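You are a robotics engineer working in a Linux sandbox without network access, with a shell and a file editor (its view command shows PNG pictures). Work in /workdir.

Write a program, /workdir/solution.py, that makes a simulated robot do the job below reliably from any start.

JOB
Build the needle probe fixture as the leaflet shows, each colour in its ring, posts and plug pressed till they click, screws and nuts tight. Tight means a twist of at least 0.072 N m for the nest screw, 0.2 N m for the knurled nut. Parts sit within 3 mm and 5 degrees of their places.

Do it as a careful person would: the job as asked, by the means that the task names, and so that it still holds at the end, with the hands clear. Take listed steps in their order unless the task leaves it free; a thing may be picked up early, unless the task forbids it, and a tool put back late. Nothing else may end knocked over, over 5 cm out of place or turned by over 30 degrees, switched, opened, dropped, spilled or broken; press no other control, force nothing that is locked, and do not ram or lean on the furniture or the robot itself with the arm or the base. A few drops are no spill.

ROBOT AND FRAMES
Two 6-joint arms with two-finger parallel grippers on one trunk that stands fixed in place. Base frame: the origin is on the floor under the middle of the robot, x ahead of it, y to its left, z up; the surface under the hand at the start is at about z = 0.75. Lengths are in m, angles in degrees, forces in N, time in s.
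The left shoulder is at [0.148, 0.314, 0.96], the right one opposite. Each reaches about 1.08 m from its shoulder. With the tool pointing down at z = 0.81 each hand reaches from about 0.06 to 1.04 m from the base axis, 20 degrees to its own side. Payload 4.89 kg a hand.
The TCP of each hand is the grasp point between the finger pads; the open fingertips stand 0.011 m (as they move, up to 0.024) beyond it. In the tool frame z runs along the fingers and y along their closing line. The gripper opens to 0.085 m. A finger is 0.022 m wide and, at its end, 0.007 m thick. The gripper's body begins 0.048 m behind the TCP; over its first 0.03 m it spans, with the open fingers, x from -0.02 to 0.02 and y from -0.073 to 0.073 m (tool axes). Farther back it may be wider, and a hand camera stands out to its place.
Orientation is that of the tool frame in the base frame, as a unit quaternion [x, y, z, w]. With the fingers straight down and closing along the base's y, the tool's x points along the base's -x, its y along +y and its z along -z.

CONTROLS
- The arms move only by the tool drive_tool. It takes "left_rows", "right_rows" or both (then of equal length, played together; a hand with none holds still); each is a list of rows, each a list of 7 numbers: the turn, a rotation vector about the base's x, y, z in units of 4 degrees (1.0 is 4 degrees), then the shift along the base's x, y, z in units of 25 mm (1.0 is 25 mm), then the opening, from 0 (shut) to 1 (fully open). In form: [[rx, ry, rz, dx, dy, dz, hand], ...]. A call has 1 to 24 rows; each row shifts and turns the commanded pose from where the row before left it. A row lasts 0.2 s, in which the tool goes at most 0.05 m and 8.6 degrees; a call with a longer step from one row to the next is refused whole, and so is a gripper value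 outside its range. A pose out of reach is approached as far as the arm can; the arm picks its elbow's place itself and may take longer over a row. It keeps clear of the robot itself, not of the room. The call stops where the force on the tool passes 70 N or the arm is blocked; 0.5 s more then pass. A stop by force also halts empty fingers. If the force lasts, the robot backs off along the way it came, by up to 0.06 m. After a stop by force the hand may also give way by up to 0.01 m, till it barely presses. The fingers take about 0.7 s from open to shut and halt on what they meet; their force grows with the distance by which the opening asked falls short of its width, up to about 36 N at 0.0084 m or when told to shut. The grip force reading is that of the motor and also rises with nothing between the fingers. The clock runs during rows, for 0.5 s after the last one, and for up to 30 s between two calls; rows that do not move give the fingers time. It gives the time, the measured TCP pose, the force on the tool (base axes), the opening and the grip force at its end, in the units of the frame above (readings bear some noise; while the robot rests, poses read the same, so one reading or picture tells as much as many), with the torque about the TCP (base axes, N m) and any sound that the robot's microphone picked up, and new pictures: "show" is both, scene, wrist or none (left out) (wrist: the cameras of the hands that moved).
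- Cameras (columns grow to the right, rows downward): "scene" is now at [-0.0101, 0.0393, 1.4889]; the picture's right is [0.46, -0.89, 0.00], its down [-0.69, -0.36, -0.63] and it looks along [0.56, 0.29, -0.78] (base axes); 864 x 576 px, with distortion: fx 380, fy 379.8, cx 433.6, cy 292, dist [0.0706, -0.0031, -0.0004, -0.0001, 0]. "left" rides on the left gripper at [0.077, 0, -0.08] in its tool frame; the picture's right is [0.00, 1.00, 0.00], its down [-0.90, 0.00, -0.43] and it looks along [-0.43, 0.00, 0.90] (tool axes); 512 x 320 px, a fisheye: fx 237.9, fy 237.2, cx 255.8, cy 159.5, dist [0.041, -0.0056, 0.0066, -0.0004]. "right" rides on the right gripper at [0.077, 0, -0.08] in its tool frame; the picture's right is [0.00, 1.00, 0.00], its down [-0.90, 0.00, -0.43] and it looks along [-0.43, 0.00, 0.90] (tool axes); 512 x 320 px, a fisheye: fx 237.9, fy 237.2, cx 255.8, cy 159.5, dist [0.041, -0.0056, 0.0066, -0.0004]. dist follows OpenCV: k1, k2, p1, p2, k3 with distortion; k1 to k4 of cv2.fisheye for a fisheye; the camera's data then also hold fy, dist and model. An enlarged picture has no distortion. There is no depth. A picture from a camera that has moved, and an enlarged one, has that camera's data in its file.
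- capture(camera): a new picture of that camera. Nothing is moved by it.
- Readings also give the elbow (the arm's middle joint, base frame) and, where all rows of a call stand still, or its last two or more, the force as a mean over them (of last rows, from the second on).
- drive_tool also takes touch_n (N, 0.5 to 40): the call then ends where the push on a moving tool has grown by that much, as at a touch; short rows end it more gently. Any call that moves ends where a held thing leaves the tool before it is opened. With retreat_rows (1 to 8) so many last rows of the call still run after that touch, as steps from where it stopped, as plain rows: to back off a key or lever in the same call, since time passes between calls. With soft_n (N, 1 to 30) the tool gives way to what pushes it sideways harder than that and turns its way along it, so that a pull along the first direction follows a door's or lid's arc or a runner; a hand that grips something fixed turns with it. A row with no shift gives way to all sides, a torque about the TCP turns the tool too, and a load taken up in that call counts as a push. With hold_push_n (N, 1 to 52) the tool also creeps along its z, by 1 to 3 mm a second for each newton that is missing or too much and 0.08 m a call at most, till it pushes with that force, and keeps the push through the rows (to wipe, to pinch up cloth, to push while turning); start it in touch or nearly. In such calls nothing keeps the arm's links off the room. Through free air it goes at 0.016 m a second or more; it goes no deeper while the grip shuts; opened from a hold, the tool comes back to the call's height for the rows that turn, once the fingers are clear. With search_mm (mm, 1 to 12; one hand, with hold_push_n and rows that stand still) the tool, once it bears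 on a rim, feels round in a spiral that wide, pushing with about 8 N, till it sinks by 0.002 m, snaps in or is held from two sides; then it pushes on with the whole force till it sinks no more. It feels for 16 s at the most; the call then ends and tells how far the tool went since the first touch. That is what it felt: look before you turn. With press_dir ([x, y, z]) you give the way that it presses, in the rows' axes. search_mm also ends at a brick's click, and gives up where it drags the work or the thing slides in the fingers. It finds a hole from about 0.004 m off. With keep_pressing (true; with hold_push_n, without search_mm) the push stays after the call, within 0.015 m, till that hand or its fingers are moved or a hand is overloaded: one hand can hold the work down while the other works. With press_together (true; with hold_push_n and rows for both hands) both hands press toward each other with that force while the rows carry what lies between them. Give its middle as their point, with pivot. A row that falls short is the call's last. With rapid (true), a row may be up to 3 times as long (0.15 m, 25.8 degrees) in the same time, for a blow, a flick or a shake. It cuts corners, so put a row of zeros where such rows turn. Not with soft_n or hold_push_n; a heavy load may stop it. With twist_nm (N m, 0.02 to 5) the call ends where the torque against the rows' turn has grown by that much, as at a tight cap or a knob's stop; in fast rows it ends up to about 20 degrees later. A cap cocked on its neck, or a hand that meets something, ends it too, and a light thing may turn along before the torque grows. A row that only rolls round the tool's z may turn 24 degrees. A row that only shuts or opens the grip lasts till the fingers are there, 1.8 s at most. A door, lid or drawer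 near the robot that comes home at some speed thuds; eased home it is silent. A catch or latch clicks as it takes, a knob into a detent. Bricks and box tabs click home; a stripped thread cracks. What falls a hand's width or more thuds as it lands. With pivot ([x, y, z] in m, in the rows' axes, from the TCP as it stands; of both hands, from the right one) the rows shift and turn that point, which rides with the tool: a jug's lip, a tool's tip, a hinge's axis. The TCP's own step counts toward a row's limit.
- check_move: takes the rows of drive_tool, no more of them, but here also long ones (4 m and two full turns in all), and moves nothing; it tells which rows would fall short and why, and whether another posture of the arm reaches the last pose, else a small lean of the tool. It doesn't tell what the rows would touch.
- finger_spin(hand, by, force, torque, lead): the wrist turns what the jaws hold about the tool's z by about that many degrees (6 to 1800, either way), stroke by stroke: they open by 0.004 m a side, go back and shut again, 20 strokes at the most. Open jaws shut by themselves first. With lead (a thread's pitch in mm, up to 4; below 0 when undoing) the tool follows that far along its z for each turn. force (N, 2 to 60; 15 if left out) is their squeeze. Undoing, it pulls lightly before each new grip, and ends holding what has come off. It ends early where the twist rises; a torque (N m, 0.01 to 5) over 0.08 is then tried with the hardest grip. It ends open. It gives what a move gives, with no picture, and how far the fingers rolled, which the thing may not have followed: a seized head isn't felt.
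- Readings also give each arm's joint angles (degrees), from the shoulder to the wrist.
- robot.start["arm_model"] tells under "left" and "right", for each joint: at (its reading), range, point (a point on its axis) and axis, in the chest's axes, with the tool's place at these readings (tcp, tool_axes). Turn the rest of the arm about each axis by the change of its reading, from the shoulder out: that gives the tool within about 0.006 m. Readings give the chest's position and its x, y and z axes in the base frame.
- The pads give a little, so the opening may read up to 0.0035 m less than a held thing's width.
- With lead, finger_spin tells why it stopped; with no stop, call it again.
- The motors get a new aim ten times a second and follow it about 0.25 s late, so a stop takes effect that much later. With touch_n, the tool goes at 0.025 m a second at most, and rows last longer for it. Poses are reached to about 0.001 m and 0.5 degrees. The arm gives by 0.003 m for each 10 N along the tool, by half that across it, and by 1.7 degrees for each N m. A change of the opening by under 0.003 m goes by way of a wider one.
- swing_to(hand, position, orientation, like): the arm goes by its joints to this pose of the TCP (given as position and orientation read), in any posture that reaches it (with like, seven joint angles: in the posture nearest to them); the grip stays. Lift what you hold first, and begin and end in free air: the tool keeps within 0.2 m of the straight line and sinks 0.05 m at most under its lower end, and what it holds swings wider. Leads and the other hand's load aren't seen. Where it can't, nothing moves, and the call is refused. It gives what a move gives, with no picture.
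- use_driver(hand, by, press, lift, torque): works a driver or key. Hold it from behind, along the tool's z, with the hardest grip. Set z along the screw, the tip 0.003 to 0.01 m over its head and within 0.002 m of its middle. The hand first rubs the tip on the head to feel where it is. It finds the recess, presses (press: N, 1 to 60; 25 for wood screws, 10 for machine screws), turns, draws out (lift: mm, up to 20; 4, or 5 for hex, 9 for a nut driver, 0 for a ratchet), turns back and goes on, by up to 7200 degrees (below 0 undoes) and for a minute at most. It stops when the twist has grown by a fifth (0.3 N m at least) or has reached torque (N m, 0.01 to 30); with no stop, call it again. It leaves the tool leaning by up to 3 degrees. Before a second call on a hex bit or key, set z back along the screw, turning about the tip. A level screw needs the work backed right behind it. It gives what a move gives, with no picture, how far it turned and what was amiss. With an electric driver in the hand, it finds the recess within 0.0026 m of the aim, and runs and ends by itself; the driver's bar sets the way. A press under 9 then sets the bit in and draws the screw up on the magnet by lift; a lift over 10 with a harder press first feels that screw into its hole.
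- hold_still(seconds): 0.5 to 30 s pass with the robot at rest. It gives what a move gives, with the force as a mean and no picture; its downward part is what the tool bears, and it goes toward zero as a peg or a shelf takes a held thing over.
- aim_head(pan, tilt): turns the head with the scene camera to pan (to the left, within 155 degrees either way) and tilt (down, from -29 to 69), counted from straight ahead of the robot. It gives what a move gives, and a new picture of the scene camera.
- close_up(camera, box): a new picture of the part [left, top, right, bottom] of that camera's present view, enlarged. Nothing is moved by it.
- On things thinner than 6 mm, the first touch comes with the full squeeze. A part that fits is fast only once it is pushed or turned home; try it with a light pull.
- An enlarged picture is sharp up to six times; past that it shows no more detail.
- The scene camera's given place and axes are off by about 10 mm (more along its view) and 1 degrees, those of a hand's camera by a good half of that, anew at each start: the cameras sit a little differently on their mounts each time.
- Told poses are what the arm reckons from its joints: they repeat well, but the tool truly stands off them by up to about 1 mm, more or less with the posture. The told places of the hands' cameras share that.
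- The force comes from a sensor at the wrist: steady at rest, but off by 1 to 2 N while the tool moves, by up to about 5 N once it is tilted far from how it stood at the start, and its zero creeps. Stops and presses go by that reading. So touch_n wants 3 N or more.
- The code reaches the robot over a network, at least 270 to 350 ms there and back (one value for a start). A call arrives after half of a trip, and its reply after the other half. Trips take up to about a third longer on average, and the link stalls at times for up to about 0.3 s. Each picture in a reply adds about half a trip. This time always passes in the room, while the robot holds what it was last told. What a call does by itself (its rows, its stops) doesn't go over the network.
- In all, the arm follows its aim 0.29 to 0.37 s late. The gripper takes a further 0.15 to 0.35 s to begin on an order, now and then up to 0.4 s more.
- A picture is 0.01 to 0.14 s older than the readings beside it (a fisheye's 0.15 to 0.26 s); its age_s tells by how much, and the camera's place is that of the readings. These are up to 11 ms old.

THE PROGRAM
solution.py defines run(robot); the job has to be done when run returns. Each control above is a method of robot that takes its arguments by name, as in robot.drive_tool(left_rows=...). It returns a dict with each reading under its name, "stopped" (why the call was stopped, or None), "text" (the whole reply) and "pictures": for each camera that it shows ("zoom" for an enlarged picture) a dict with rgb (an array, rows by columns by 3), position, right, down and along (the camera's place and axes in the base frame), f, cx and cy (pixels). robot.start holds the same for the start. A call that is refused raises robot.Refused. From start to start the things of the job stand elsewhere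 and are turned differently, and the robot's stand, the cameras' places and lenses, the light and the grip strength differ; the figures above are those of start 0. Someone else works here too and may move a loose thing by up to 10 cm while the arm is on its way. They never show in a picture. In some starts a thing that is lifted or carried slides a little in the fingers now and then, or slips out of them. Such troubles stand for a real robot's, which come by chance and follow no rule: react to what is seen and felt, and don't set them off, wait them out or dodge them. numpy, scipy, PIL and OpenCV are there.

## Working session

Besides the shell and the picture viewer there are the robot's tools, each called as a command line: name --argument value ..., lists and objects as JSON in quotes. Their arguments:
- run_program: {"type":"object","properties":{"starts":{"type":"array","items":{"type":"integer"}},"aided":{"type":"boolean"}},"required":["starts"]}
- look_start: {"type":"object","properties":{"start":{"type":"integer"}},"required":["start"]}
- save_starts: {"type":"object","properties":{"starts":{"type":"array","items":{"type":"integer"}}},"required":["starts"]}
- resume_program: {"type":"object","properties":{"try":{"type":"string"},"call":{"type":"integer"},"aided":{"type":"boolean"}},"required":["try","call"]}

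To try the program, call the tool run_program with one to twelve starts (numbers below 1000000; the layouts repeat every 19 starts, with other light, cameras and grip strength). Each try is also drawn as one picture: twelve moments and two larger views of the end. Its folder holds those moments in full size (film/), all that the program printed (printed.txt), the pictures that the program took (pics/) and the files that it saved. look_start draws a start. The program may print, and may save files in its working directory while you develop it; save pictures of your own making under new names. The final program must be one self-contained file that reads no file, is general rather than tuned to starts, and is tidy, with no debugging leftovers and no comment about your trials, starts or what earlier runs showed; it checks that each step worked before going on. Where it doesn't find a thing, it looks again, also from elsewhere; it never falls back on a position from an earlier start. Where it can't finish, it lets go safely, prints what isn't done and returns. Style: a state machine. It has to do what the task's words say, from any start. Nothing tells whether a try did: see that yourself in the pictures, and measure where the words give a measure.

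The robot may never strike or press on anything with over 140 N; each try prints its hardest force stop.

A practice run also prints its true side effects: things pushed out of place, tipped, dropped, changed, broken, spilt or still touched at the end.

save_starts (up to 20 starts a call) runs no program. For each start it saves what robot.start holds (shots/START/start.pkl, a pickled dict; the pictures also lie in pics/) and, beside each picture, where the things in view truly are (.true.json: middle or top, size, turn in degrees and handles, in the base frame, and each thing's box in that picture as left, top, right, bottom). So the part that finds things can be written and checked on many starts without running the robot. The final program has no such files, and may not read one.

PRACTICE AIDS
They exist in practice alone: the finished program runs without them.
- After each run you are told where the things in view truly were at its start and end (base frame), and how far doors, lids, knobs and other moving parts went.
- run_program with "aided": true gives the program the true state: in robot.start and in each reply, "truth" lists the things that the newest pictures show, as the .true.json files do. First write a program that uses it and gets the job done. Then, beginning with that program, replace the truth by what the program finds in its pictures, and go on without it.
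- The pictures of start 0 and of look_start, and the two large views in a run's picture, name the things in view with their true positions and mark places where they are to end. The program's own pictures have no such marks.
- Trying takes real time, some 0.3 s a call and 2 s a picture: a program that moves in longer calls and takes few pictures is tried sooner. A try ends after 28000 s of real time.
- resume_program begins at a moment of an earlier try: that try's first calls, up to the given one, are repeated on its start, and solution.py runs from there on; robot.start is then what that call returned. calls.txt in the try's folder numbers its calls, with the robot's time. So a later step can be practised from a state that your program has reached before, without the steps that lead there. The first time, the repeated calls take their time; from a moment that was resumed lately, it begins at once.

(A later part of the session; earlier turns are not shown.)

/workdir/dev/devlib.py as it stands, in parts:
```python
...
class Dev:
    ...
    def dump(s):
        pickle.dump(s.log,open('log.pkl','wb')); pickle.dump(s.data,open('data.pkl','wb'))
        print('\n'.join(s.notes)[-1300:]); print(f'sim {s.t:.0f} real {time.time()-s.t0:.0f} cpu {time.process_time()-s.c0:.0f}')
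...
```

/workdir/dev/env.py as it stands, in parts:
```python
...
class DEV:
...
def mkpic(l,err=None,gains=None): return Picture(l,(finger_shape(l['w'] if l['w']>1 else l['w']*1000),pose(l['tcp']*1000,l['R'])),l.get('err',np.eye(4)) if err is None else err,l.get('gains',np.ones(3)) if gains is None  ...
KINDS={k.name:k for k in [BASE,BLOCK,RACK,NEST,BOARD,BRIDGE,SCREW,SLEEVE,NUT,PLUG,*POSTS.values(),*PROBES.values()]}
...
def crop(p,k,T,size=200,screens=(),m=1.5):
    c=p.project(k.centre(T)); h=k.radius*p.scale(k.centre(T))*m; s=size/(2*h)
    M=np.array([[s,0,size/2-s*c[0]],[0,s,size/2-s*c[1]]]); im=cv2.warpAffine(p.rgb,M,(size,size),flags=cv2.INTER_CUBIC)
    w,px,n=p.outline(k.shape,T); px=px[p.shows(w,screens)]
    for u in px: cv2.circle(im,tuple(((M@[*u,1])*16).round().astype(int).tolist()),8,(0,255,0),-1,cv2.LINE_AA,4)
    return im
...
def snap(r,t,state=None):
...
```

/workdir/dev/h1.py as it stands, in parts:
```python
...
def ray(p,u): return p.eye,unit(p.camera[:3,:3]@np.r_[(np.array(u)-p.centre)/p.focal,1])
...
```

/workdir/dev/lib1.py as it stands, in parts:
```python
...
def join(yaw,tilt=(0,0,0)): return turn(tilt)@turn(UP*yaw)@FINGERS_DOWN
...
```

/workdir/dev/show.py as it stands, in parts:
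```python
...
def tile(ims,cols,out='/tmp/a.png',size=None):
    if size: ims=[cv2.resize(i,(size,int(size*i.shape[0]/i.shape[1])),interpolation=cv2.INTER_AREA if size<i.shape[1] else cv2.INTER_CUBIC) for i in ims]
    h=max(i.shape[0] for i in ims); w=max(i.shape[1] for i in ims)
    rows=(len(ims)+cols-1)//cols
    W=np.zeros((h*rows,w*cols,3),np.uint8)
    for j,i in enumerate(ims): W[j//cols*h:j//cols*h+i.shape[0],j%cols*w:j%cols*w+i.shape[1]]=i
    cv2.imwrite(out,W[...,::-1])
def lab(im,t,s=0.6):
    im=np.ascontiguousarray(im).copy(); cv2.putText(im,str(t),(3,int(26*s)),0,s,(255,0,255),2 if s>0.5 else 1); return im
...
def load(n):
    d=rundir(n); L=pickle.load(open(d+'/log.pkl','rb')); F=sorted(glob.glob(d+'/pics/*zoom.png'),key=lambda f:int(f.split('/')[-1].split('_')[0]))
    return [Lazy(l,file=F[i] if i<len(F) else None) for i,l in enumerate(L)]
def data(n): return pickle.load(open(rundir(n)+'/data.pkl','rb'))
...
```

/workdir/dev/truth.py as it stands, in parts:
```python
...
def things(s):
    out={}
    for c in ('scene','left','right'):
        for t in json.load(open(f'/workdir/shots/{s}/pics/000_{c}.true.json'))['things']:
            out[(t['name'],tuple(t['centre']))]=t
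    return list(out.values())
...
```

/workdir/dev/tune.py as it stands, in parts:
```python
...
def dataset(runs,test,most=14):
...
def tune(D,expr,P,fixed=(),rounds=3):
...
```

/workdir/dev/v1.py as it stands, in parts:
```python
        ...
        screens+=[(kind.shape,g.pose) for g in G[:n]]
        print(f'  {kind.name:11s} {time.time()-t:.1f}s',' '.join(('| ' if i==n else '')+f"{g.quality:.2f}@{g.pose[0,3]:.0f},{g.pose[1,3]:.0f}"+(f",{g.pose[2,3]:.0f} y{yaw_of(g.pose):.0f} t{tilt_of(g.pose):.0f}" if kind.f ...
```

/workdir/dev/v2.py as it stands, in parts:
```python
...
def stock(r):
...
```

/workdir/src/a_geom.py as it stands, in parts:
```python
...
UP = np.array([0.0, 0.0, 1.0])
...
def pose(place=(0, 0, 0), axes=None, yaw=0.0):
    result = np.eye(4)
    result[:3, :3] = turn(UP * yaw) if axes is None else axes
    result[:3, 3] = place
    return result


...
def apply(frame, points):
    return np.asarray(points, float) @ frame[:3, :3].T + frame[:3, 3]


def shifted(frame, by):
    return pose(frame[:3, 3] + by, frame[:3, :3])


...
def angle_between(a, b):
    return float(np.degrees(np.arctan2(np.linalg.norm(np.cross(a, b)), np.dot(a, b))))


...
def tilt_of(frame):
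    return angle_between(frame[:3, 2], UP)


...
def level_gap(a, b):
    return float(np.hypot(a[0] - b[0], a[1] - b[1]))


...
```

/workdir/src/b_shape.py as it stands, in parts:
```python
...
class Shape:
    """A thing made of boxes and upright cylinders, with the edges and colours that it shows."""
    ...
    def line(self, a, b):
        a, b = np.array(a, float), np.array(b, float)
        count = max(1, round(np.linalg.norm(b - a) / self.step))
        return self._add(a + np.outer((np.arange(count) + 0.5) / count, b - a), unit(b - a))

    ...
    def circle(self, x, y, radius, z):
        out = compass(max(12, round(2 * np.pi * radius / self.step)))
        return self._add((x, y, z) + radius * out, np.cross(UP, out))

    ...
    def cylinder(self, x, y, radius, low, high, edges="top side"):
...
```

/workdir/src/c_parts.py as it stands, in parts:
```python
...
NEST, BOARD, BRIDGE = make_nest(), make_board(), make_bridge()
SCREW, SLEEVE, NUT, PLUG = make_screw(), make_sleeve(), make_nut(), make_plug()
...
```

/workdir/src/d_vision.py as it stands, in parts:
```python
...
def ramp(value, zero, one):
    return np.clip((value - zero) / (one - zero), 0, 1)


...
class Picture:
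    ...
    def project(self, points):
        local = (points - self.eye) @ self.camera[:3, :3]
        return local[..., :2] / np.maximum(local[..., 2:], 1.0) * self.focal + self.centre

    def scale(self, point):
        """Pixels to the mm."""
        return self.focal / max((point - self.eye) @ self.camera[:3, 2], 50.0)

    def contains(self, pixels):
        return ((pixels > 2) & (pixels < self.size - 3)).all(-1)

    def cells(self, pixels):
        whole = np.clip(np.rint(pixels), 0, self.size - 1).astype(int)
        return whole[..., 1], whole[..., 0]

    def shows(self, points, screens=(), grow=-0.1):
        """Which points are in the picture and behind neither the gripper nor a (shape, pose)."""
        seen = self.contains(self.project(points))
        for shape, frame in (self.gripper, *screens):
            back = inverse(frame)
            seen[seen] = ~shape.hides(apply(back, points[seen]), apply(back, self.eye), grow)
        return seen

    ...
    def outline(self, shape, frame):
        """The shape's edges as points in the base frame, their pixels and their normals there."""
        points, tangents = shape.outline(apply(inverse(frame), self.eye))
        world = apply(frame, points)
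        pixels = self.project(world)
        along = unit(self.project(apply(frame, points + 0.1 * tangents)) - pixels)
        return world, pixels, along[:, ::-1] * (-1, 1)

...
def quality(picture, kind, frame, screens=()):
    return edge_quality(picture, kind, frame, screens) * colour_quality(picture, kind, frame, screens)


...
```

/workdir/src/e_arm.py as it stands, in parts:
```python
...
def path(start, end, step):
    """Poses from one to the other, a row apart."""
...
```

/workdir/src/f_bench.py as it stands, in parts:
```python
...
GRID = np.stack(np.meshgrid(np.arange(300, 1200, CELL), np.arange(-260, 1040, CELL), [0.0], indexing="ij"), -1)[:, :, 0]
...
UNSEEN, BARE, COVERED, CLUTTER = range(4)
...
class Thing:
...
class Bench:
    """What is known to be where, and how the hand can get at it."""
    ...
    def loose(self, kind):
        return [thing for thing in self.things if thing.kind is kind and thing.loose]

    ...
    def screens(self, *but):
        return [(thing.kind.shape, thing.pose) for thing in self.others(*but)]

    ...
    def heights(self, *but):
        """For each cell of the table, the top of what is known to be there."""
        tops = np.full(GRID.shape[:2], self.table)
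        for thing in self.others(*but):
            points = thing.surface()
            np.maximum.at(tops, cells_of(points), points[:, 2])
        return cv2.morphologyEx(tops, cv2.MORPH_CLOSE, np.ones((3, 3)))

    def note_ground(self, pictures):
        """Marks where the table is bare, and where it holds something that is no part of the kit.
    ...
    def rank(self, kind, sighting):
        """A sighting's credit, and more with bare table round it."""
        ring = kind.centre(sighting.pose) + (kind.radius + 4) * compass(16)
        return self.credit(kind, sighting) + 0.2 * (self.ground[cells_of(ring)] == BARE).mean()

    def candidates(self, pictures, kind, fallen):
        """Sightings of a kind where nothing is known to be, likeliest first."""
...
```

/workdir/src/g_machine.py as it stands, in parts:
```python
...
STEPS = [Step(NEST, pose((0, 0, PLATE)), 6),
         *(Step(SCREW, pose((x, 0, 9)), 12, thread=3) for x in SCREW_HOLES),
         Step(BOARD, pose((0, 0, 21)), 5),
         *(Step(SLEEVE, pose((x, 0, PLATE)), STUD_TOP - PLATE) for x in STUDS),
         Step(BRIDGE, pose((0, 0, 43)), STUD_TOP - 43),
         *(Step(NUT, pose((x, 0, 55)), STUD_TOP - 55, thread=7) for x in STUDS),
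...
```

View /tmp/a.png

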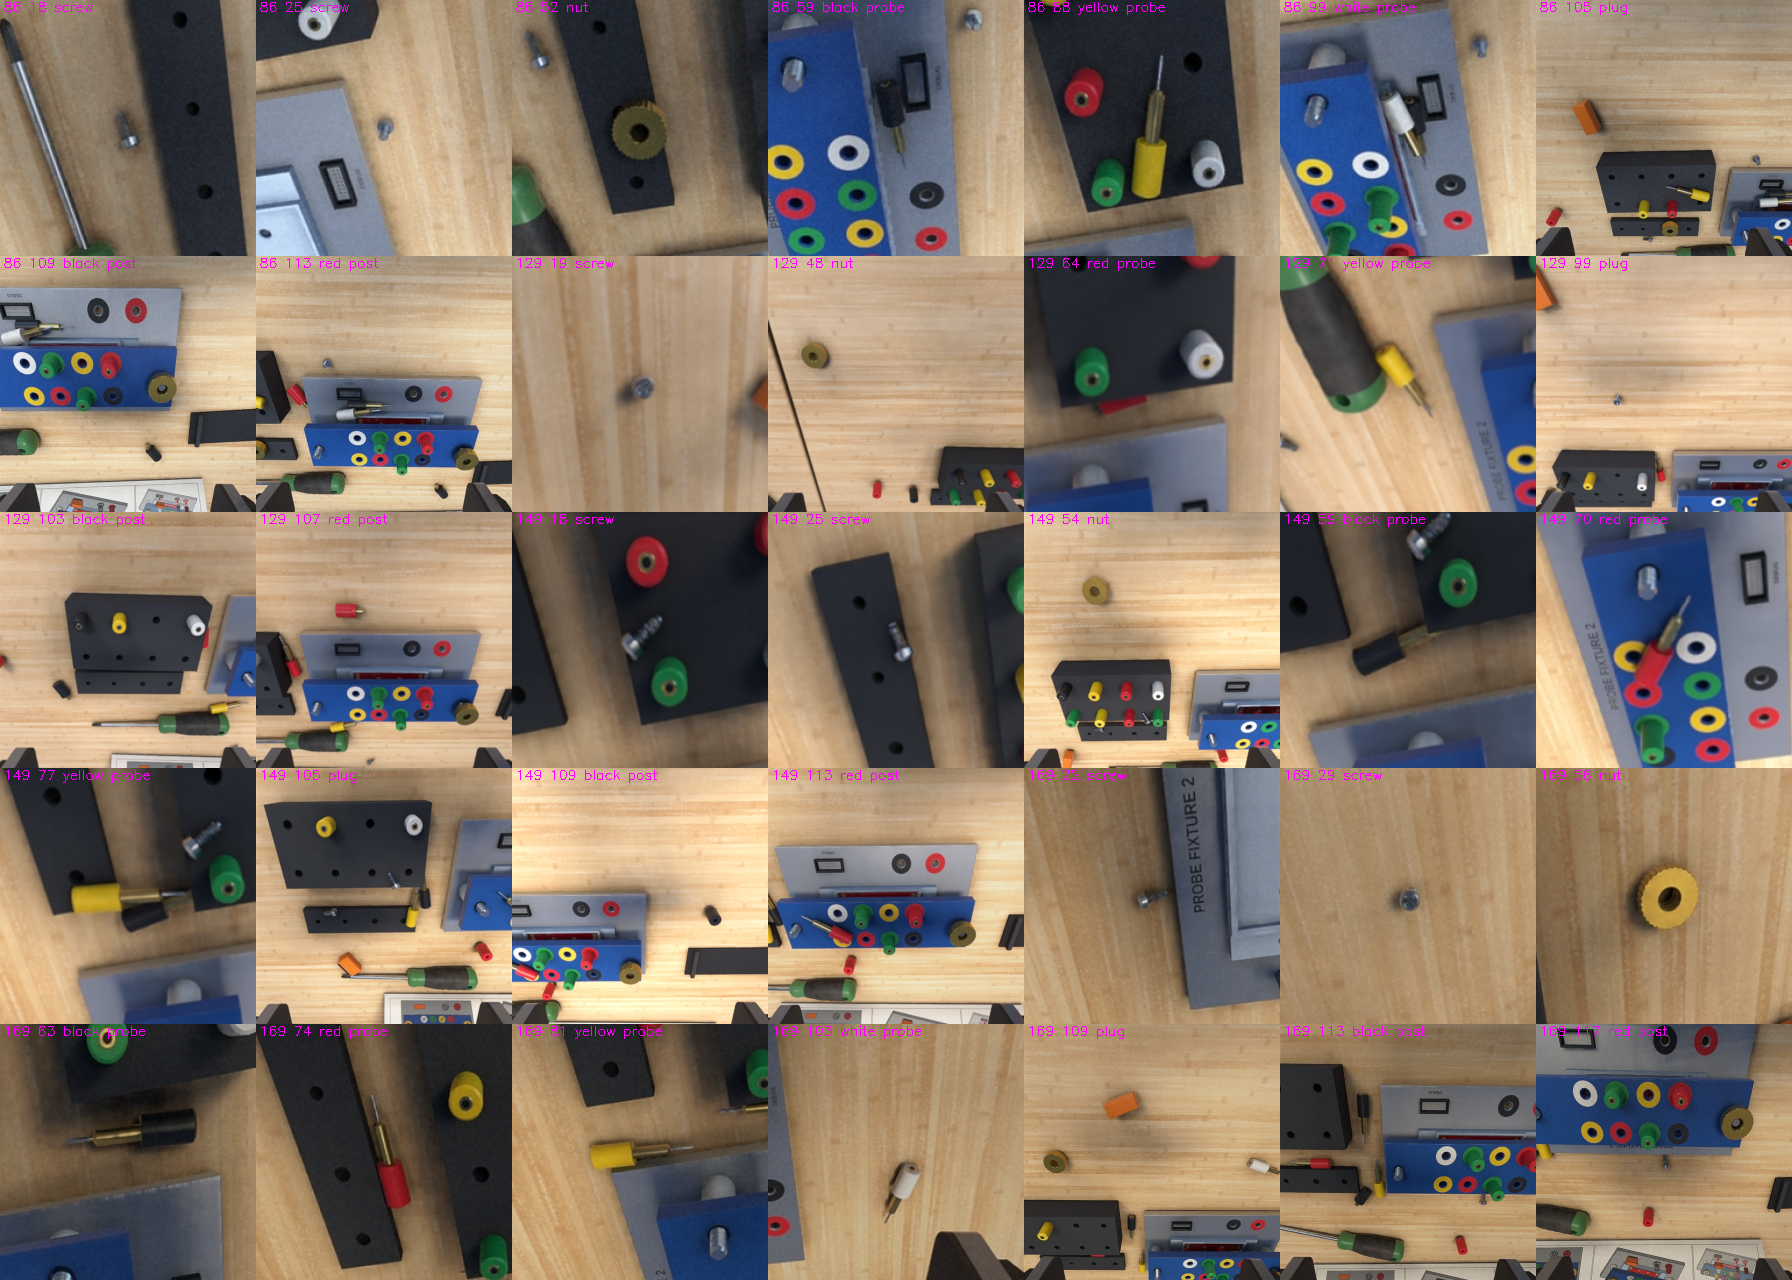

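```bash
cd /workdir/dev; cat > f1.py <<'E'
"""f1.py wide|near [filter] : detection of dropped parts against truth"""
from env import *
from multiprocessing import Pool
DEV.quiet=True; cv2.setNumThreads(1)
def cases():
    C=[]
    for r in ('22_86','22_129','22_149','22_169'):
        L=load(r)
        for i,l in enumerate(L):
            if l['tag'].startswith('WIDE') and not L[i-1]['tag'].startswith('WIDE'):
                f=l.get('fell')
                if f and f['tilt']==0 and 'probe' in f['name']: continue
                ix=[j for j in range(i,min(i+6,len(L))) if L[j]['tag'][5:]==l['tag'][5:] and all(L[m]['tag'][:4] in('WIDE','NEAR') for m in range(i,j+1))]
                C.append((r,l['tag'][5:],[j for j in ix if L[j]['tag'][0]=='W'],[j for j in ix if L[j]['tag'][0]=='N'],f))
    return C
def bench_at(r,l):
    b=snap(r,l['t']-10,'PLACE'); b.bench.things=[]
    for n,T,lo in l['things']:
        if T[2,3]>730: t=Thing(KINDS[n],T); t.loose=lo; b.bench.things.append(t)
    return b
def job(a):
    mode,(r,name,W,N,f)=a; L=load(r); k=KINDS[name]; b=bench_at(r,L[W[0]]); P=[mkpic(L[i]) for i in (W if mode=='wide' else N)]
    t=time.process_time(); C=b.bench.candidates(P,k,True); t=time.process_time()-t
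    mid=lambda s: apply(s.pose,k.corners.mean(0)); D=[]
    for s in C:
        if all(level_gap(mid(s),mid(o))>(25 if mode=='wide' else 3) or (mode!='wide' and angle_between(s.pose[:3,2],o.pose[:3,2])>15) for o in D): D.append(s)
    err=lambda s: np.linalg.norm(mid(s)-np.array(f['centre'])*1000) if f else -1
    txt=f"{r} {W[0]} {name} n{len(P)} tilt {f and f['tilt']} {t:.0f}s: "+' | '.join(f"q{s.quality:.2f} r{b.bench.rank(k,s):.2f} e{err(s):.1f} t{tilt_of(s.pose):.0f}" for s in D[:4])
    im=None
    if D:
        p=max(P,key=lambda p:quality(p,k,D[0].pose,b.bench.screens())); im=lab(crop(p,k,D[0].pose,200,m=1.3),f'{r[3:]} {W[0]} {D[0].quality:.2f}',.45)
    return txt,im,D and D[0].pose
if __name__=='__main__':
    mode=sys.argv[1]; J=[(mode,c) for c in cases() if (mode=='wide' or c[3]) and (len(sys.argv)<3 or any(x in c[1] for x in sys.argv[2:]))]; ims=[]; poses={}
    for j,(txt,im,T) in zip(J,Pool(2).imap(job,J)):
        print(txt,flush=True); ims+=[im] if im is not None else []; poses[j[1][0],j[1][2][0]]=T
    tile(ims,8)
    if len(sys.argv)<3: pickle.dump(poses,open(f'/tmp/{mode}.pkl','wb'))
E
time python3 f1.py near
```

```text
22_86 17 screw n3 tilt 78 20s: q0.55 r0.69 e1.2 t79 | q0.32 r0.46 e7.3 t171 | q0.23 r0.37 e5.7 t178 | q0.22 r0.32 e9.2 t83
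22_86 24 screw n3 tilt 180 23s: q0.60 r0.80 e0.8 t180 | q0.20 r0.40 e3.7 t17 | q0.19 r0.39 e3.1 t17 | q0.25 r0.33 e41.2 t78
22_86 51 nut n3 tilt 0 8s: q0.43 r0.51 e1.0 t0 | q0.26 r0.25 e4.4 t179 | q0.08 r0.08 e5.9 t87
22_86 58 black probe n3 tilt 90 10s: q0.53 r0.59 e0.7 t90 | q0.29 r0.35 e30.4 t92 | q0.06 r0.03 e38.5 t112
22_86 87 yellow probe n3 tilt 90 11s: q0.52 r0.65 e1.5 t92 | q0.32 r0.44 e31.5 t91 | q0.15 r0.22 e79.0 t93 | q0.12 r0.20 e49.0 t97
22_86 98 white probe n3 tilt 100 14s: q0.52 r0.61 e1.8 t98 | q0.27 r0.36 e9.6 t88 | q0.34 r0.33 e12.2 t96 | q0.21 r0.24 e31.1 t71
22_129 18 screw n3 tilt 0 12s: q0.61 r0.81 e1.0 t0 | q0.20 r0.40 e5.5 t170 | q0.15 r0.35 e5.1 t169 | q0.14 r0.33 e3.0 t86
22_129 63 red probe n3 tilt 90 4s: q0.48 r0.53 e0.6 t90 | q0.20 r0.19 e31.2 t91
22_129 70 yellow probe n3 tilt 90 8s: q0.46 r0.57 e1.5 t89 | q0.29 r0.39 e30.6 t92
22_149 17 screw n3 tilt 78 18s: q0.39 r0.42 e0.4 t78 | q0.23 r0.27 e6.4 t164 | q0.15 r0.20 e1.4 t80 | q0.08 r0.12 e8.5 t0
22_149 24 screw n3 tilt 78 21s: q0.50 r0.61 e0.9 t79 | q0.30 r0.42 e1.4 t92 | q0.26 r0.37 e10.7 t88 | q0.24 r0.37 e6.9 t169
22_149 58 black probe n3 tilt 90 11s: q0.55 r0.65 e0.4 t91 | q0.24 r0.33 e30.0 t93
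22_149 69 red probe n3 tilt 90 9s: q0.52 r0.52 e0.7 t90 | q0.24 r0.24 e30.9 t86
22_149 76 yellow probe n3 tilt 89 7s: q0.50 r0.65 e0.2 t89 | q0.20 r0.35 e30.5 t91
22_169 21 screw n3 tilt 78 25s: q0.41 r0.57 e0.8 t78 | q0.24 r0.40 e7.6 t172 | q0.26 r0.30 e25.7 t85 | q0.13 r0.26 e4.9 t0
22_169 28 screw n3 tilt 0 15s: q0.67 r0.87 e0.4 t0 | q0.26 r0.46 e2.1 t176 | q0.19 r0.39 e3.3 t168 | q0.17 r0.37 e5.4 t170
22_169 55 nut n3 tilt 0 8s: q0.48 r0.68 e0.9 t0 | q0.19 r0.28 e3.5 t82
22_169 62 black probe n3 tilt 90 12s: q0.59 r0.71 e0.6 t91 | q0.28 r0.40 e31.2 t88
22_169 73 red probe n3 tilt 90 8s: q0.49 r0.56 e0.6 t89 | q0.22 r0.30 e30.2 t84
22_169 80 yellow probe n3 tilt 90 6s: q0.47 r0.59 e0.3 t90 | q0.25 r0.37 e30.4 t89
22_169 102 white probe n3 tilt 90 14s: q0.59 r0.79 e1.1 t90 | q0.32 r0.52 e31.4 t85
real	3m7.208s
user	4m29.489s
sys	0m0.789s
```

View /tmp/a.png

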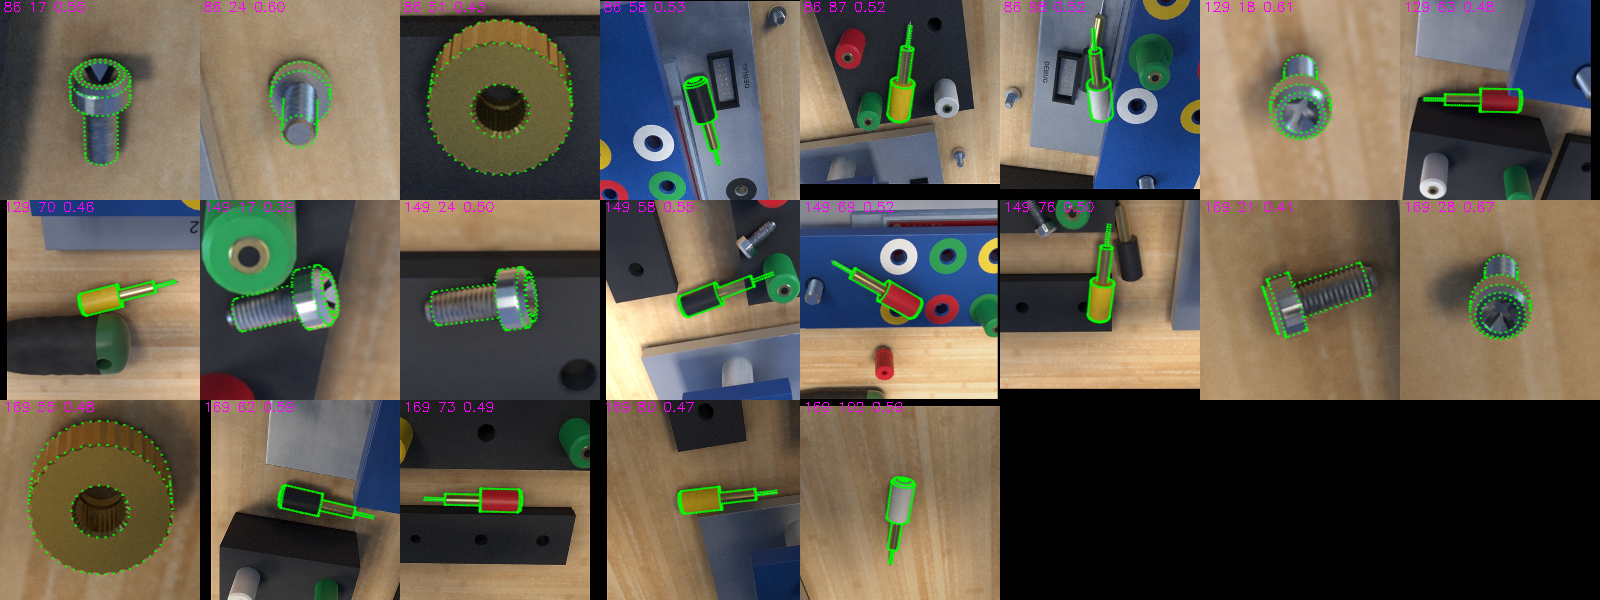

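```bash
cd /workdir/dev; cat > n3.py <<'E'
from tune import *
from f1 import cases,bench_at
Z=pickle.load(open('/tmp/near.pkl','rb'))
def lying(name):
    D=[]
    for r,n,W,N,f in cases():
        if name in n and N:
            L=load(r); D+=[dict(p=mkpic(L[i]),k=KINDS[n],g=Z[r,W[0]],fr=(.5,.5,.2,1,1,2),ax=np.eye(3),sc=bench_at(r,L[W[0]]).bench.screens()) for i in N]
    return D
R=['18_3','18_7','18_11','18_18']
D=lying('screw')+dataset(R,lambda n:'screw' in n,6)
tune(D,'Shape(0.8).cylinder(0,0,r,z0,z1,"top side foot").cylinder(0,0,r2,z1,z2,"top").circle(0,0,r4,z2).cylinder(0,0,r3,z3,z0,"side foot")',dict(r=4.46,z0=11.8,z1=15.05,r2=3.64,z2=16,r3=2.52,z3=1.2,r4=2.86),rounds=2)
tune(D,'Shape(0.8).cylinder(0,0,r,z0,z1,"top side foot").cylinder(0,0,r2,z1,z2,"top").cylinder(0,0,r3,z3,z0,"side").cylinder(0,0,r5,z5,z3,"foot")',dict(r=4.46,z0=11.8,z1=15.05,r2=3.64,z2=16,r3=2.52,z3=.8,r5=1.9,z5=0),rounds=2)
E
python3 n3.py & time python3 f1.py wide; wait
```

```text
start 0.582
0.582 {'r': 4.46, 'z0': 11.8, 'z1': 14.9, 'r2': 3.64, 'z2': 16, 'r3': 2.52, 'z3': 1.2, 'r4': 2.86}
0.584 {'r': 4.46, 'z0': 11.8, 'z1': 14.9, 'r2': 3.64, 'z2': 16, 'r3': 2.52, 'z3': 1.2, 'r4': 2.86}
start 0.578
0.581 {'r': 4.46, 'z0': 11.8, 'z1': 14.9, 'r2': 3.64, 'z2': 16, 'r3': 2.52, 'z3': 0.8, 'r5': 1.65, 'z5': 0}
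0.584 {'r': 4.46, 'z0': 11.8, 'z1': 14.9, 'r2': 3.64, 'z2': 16, 'r3': 2.52, 'z3': 0.74, 'r5': 1.65, 'z5': -0.15}
22_86 17 screw n3 tilt 78 63s: q0.26 r0.41 e136.7 t175 | q0.37 r0.41 e206.3 t82 | q0.24 r0.38 e7.8 t151 | q0.20 r0.37 e210.3 t75
22_86 24 screw n3 tilt 180 61s: q0.55 r0.75 e1.0 t179 | q0.14 r0.27 e132.3 t0 | q0.15 r0.23 e45.7 t173 | q0.12 r0.20 e153.0 t0
22_86 51 nut n3 tilt 0 14s: q0.62 r0.70 e1.0 t0
22_86 58 black probe n3 tilt 90 28s: q0.52 r0.58 e0.8 t91 | q0.27 r0.44 e204.0 t98 | q0.16 r0.21 e161.0 t117 | q0.07 r0.10 e147.8 t101
22_86 87 yellow probe n3 tilt 90 10s: q0.63 r0.75 e1.1 t91 | q0.36 r0.48 e31.2 t86 | q0.15 r0.23 e50.6 t80
22_86 98 white probe n3 tilt 100 25s: q0.34 r0.37 e199.1 t97 | q0.29 r0.26 e12.7 t93 | q0.24 r0.26 e27.6 t82
22_86 105 plug n3 tilt None 20s: q0.64 r0.84 e-1.0 t0
22_86 109 black post n3 tilt None 29s: q0.64 r0.84 e-1.0 t92 | q0.34 r0.39 e-1.0 t97 | q0.22 r0.37 e-1.0 t171 | q0.29 r0.29 e-1.0 t96
22_86 113 red post n3 tilt None 10s: q0.54 r0.62 e-1.0 t92 | q0.06 r0.15 e-1.0 t0 | q-0.04 r-0.04 e-1.0 t176
22_129 18 screw n3 tilt 0 61s: q0.44 r0.64 e0.5 t0 | q0.11 r0.31 e186.3 t84 | q0.23 r0.22 e166.5 t138 | q0.02 r0.11 e122.9 t80
22_129 48 nut n3 tilt None 15s: q0.54 r0.74 e-1.0 t0 | q0.11 r0.07 e-1.0 t92 | q0.01 r-0.08 e-1.0 t91
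22_129 63 red probe n3 tilt 90 3s: q0.30 r0.35 e1.7 t90
22_129 70 yellow probe n3 tilt 90 8s: q0.48 r0.60 e1.4 t91 | q0.40 r0.51 e30.6 t84
22_129 99 plug n3 tilt None 9s: q0.56 r0.76 e-1.0 t91
22_129 103 black post n3 tilt None 35s: q0.52 r0.71 e-1.0 t92 | q0.26 r0.37 e-1.0 t93 | q0.29 r0.29 e-1.0 t96 | q0.10 r0.24 e-1.0 t177
22_129 107 red post n3 tilt None 10s: q0.58 r0.78 e-1.0 t93 | q0.40 r0.54 e-1.0 t90 | q0.04 r0.12 e-1.0 t0 | q-0.06 r-0.06 e-1.0 t165
22_149 17 screw n3 tilt 78 66s: q0.24 r0.44 e273.3 t171 | q0.33 r0.33 e358.5 t108 | q0.19 r0.28 e81.5 t174 | q0.18 r0.27 e117.6 t178
22_149 24 screw n3 tilt 78 52s: q0.31 r0.43 e4.0 t103 | q0.31 r0.35 e92.4 t73 | q0.19 r0.34 e236.9 t0 | q0.23 r0.29 e196.9 t162
22_149 54 nut n3 tilt None 14s: q0.63 r0.83 e-1.0 t3 | q0.01 r-0.05 e-1.0 t91
22_149 58 black probe n3 tilt 90 23s: q0.50 r0.59 e0.6 t91 | q0.19 r0.37 e134.2 t88 | q0.21 r0.31 e182.0 t95 | q0.14 r0.28 e111.2 t88
22_149 69 red probe n3 tilt 90 10s: q0.52 r0.52 e0.5 t90 | q0.27 r0.27 e30.4 t85
22_149 76 yellow probe n3 tilt 89 8s: q0.54 r0.69 e0.9 t90 | q0.27 r0.42 e30.3 t91
22_149 105 plug n3 tilt None 24s: q0.65 r0.85 e-1.0 t90
22_149 109 black post n3 tilt None 24s: q0.71 r0.91 e-1.0 t0 | q0.36 r0.49 e-1.0 t84 | q0.27 r0.41 e-1.0 t166 | q0.04 r0.12 e-1.0 t0
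22_149 113 red post n3 tilt None 13s: q0.73 r0.93 e-1.0 t0 | q0.35 r0.31 e-1.0 t86 | q0.07 r0.15 e-1.0 t160 | q-0.05 r-0.05 e-1.0 t174
22_169 21 screw n3 tilt 78 57s: q0.31 r0.51 e189.9 t177 | q0.28 r0.41 e162.5 t164 | q0.21 r0.41 e267.8 t0 | q0.33 r0.31 e230.3 t78
22_169 28 screw n3 tilt 0 39s: q0.52 r0.72 e0.2 t0 | q0.35 r0.45 e238.0 t177 | q0.18 r0.35 e282.6 t171 | q0.16 r0.24 e203.8 t171
22_169 55 nut n3 tilt 0 13s: q0.60 r0.80 e1.3 t0 | q-0.02 r0.07 e92.0 t89
22_169 62 black probe n3 tilt 90 30s: q0.52 r0.64 e0.9 t91 | q0.25 r0.41 e329.5 t96 | q0.21 r0.32 e31.4 t98 | q0.11 r0.14 e87.6 t112
22_169 73 red probe n3 tilt 90 9s: q0.51 r0.59 e0.6 t90 | q0.33 r0.40 e30.3 t86 | q0.19 r0.27 e283.4 t80
22_169 80 yellow probe n3 tilt 90 7s: q0.45 r0.58 e0.2 t90 | q0.27 r0.40 e30.0 t91
22_169 102 white probe n3 tilt 90 23s: q0.44 r0.64 e1.8 t90 | q0.32 r0.52 e30.3 t84 | q0.38 r0.46 e399.9 t99 | q0.26 r0.44 e377.6 t96
22_169 109 plug n3 tilt None 20s: q0.65 r0.85 e-1.0 t0
22_169 113 black post n3 tilt None 39s: q0.63 r0.80 e-1.0 t92 | q0.26 r0.40 e-1.0 t158 | q0.15 r0.27 e-1.0 t93 | q0.21 r0.26 e-1.0 t168
22_169 117 red post n3 tilt None 13s: q0.78 r0.98 e-1.0 t0 | q0.43 r0.50 e-1.0 t99 | q0.06 r0.12 e-1.0 t134 | q0.03 r0.08 e-1.0 t158
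real	9m16.178s
user	15m49.022s
sys	0m1.818s
```

```bash
cd /workdir/dev; cat > f2.py <<'E'
from env import *
from f1 import cases,bench_at
from h1 import ray
import os
def screw_cases():
    if os.path.exists('/tmp/sc.pkl'): S=pickle.load(open('/tmp/sc.pkl','rb'))
    else:
        S=[]
        for r,n,W,N,f in cases():
            if n=='screw': b=bench_at(r,load(r)[W[0]]).bench; S.append((r,W,b,[np.array(f['centre'])*1000]))
        from v2 import stock
        for r,W,us in (('21_86',(21,22,23),[(257,268)]),('21_129',(25,26,27),[(256,294)]),('21_107',(29,30,31),[(60,234),(149,350)])):
            b,_=stock(r); b.ground[:]=UNSEEN; b.note_ground(_); p=mkpic(load(r)[W[0]]); b.things=[t for t in b.things if t.kind is not SCREW]; b.loose(NEST)[0].pose=data(r)['base']@STEPS[0].place
            if r!='21_107': b.things.append(Thing(SCREW,shifted(data(r)['base']@STEPS[1].place,UP*3)))
            S.append((r,W,b,[(lambda e,d:e+d*(753.5-e[2])/d[2])(*ray(p,u)) for u in us]))
        S=[(r,W,dict(vars(b),things=[(t.kind.name,t.pose) for t in b.things],trails={}),c) for r,W,b,c in S]; pickle.dump(S,open('/tmp/sc.pkl','wb'))
    out=[]
    for r,W,v,c in S:
        b=Bench(); vars(b).update(v); b.things=[Thing(KINDS[n],T) for n,T in v['things']]; out.append((r,[mkpic(load(r)[i]) for i in W],b,c))
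    return out
def speck(p,b):
    s=p.scale(p.eye+p.camera[:3,2]*290); plain=cv2.medianBlur(p.rgb,int(17*s)|1)
    d=np.abs(np.sqrt(p.rgb.astype(np.float32))-np.sqrt(plain.astype(np.float32))).max(2); d=ramp(d,.7,2.5)
    m=np.zeros(d.shape,np.uint8)
    for sh,T in b.screens():
        w,px,n=p.outline(sh,T)
        for u,v in zip(px[p.contains(px)],n[p.contains(px)]):
            t=v[::-1]*(-1,1)*sh.step*s*.6; cv2.line(m,tuple((u-t).round().astype(int).tolist()),tuple((u+t).round().astype(int).tolist()),1,int(3*s))
    d=d*(1-m); return cv2.GaussianBlur(d,(0,0),3*s)-cv2.GaussianBlur(d,(0,0),9*s)
if __name__=='__main__':
  ims=[]
  for r,P,b,cs in screw_cases():
    t=time.time(); pl=GRID+(b.heights()[...,None]+4)*UP; S=np.zeros(GRID.shape[:2]); N=S.copy()
    for p in P:
        m=speck(p,b); seen=p.shows(pl,b.screens())&p.shows(pl,grow=5)&~b.walled_off; S+=seen*m[p.cells(p.project(pl))]; N+=seen
    S=S/np.maximum(N+.5,2); out=[]
    for k in range(8):
        i=np.unravel_index(S.argmax(),S.shape); out.append(f"{S[i]:.2f}{'*' if min(level_gap(pl[i],c) for c in cs)<12 else pl[i].round().astype(int).tolist()}"); S[np.linalg.norm(GRID-GRID[i],axis=2)<25]=0
    print(r,f'{time.time()-t:.1f}s',*out); ims.append(np.repeat(np.clip(speck(P[1],b)*600,0,255).astype(np.uint8)[...,None],3,2)//2+P[1].rgb//3)
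  tile(ims,5,size=340)
E
python3 f2.py 2>&1 | cut -c1-250 | tail -10
```

```text
21_129 p0.65 r0.73 g0.70 b0.34 y0.70 y0.70 r0.67 r0.67 g0.66 w0.73; bridge 0.83; nest 0.83 (margin 0.51 q0.34); board 0.78; plug 0.66; nut 0.65 0.58; red post 0.74; black post 0.79 (margin 0.44 q0.40); sleeve 0.73 0.67 (margin 0.45 q0.28); screw 0.57
21_107 p0.67 r0.75 g0.66 b0.45 y0.71 y0.72 r0.71 r0.66 g0.67 w0.73; bridge 0.80; nest 0.85 (margin 0.57 q0.28); board 0.69; plug 0.75; nut 0.73 0.66; red post 0.75; black post 0.78 (margin 0.42 q0.41); sleeve 0.81 0.67 (margin 0.41 q0.33); screw 0.56
Traceback (most recent call last):
  File "/workdir/dev/f2.py", line 32, in <module>
    for r,P,b,cs in screw_cases():
                    ~~~~~~~~~~~^^
  File "/workdir/dev/f2.py", line 16, in screw_cases
    S=[(r,W,dict(vars(b),things=[(t.kind.name,t.pose) for t in b.things],trails={}),c) for r,W,b,c in S]; pickle.dump(S,open('/tmp/sc.pkl','wb'))
                                                                                                          ~~~~~~~~~~~^^^^^^^^^^^^^^^^^^^^^^^^^^^^
AttributeError: Can't get local object 'stock.<locals>.<lambda>'
```

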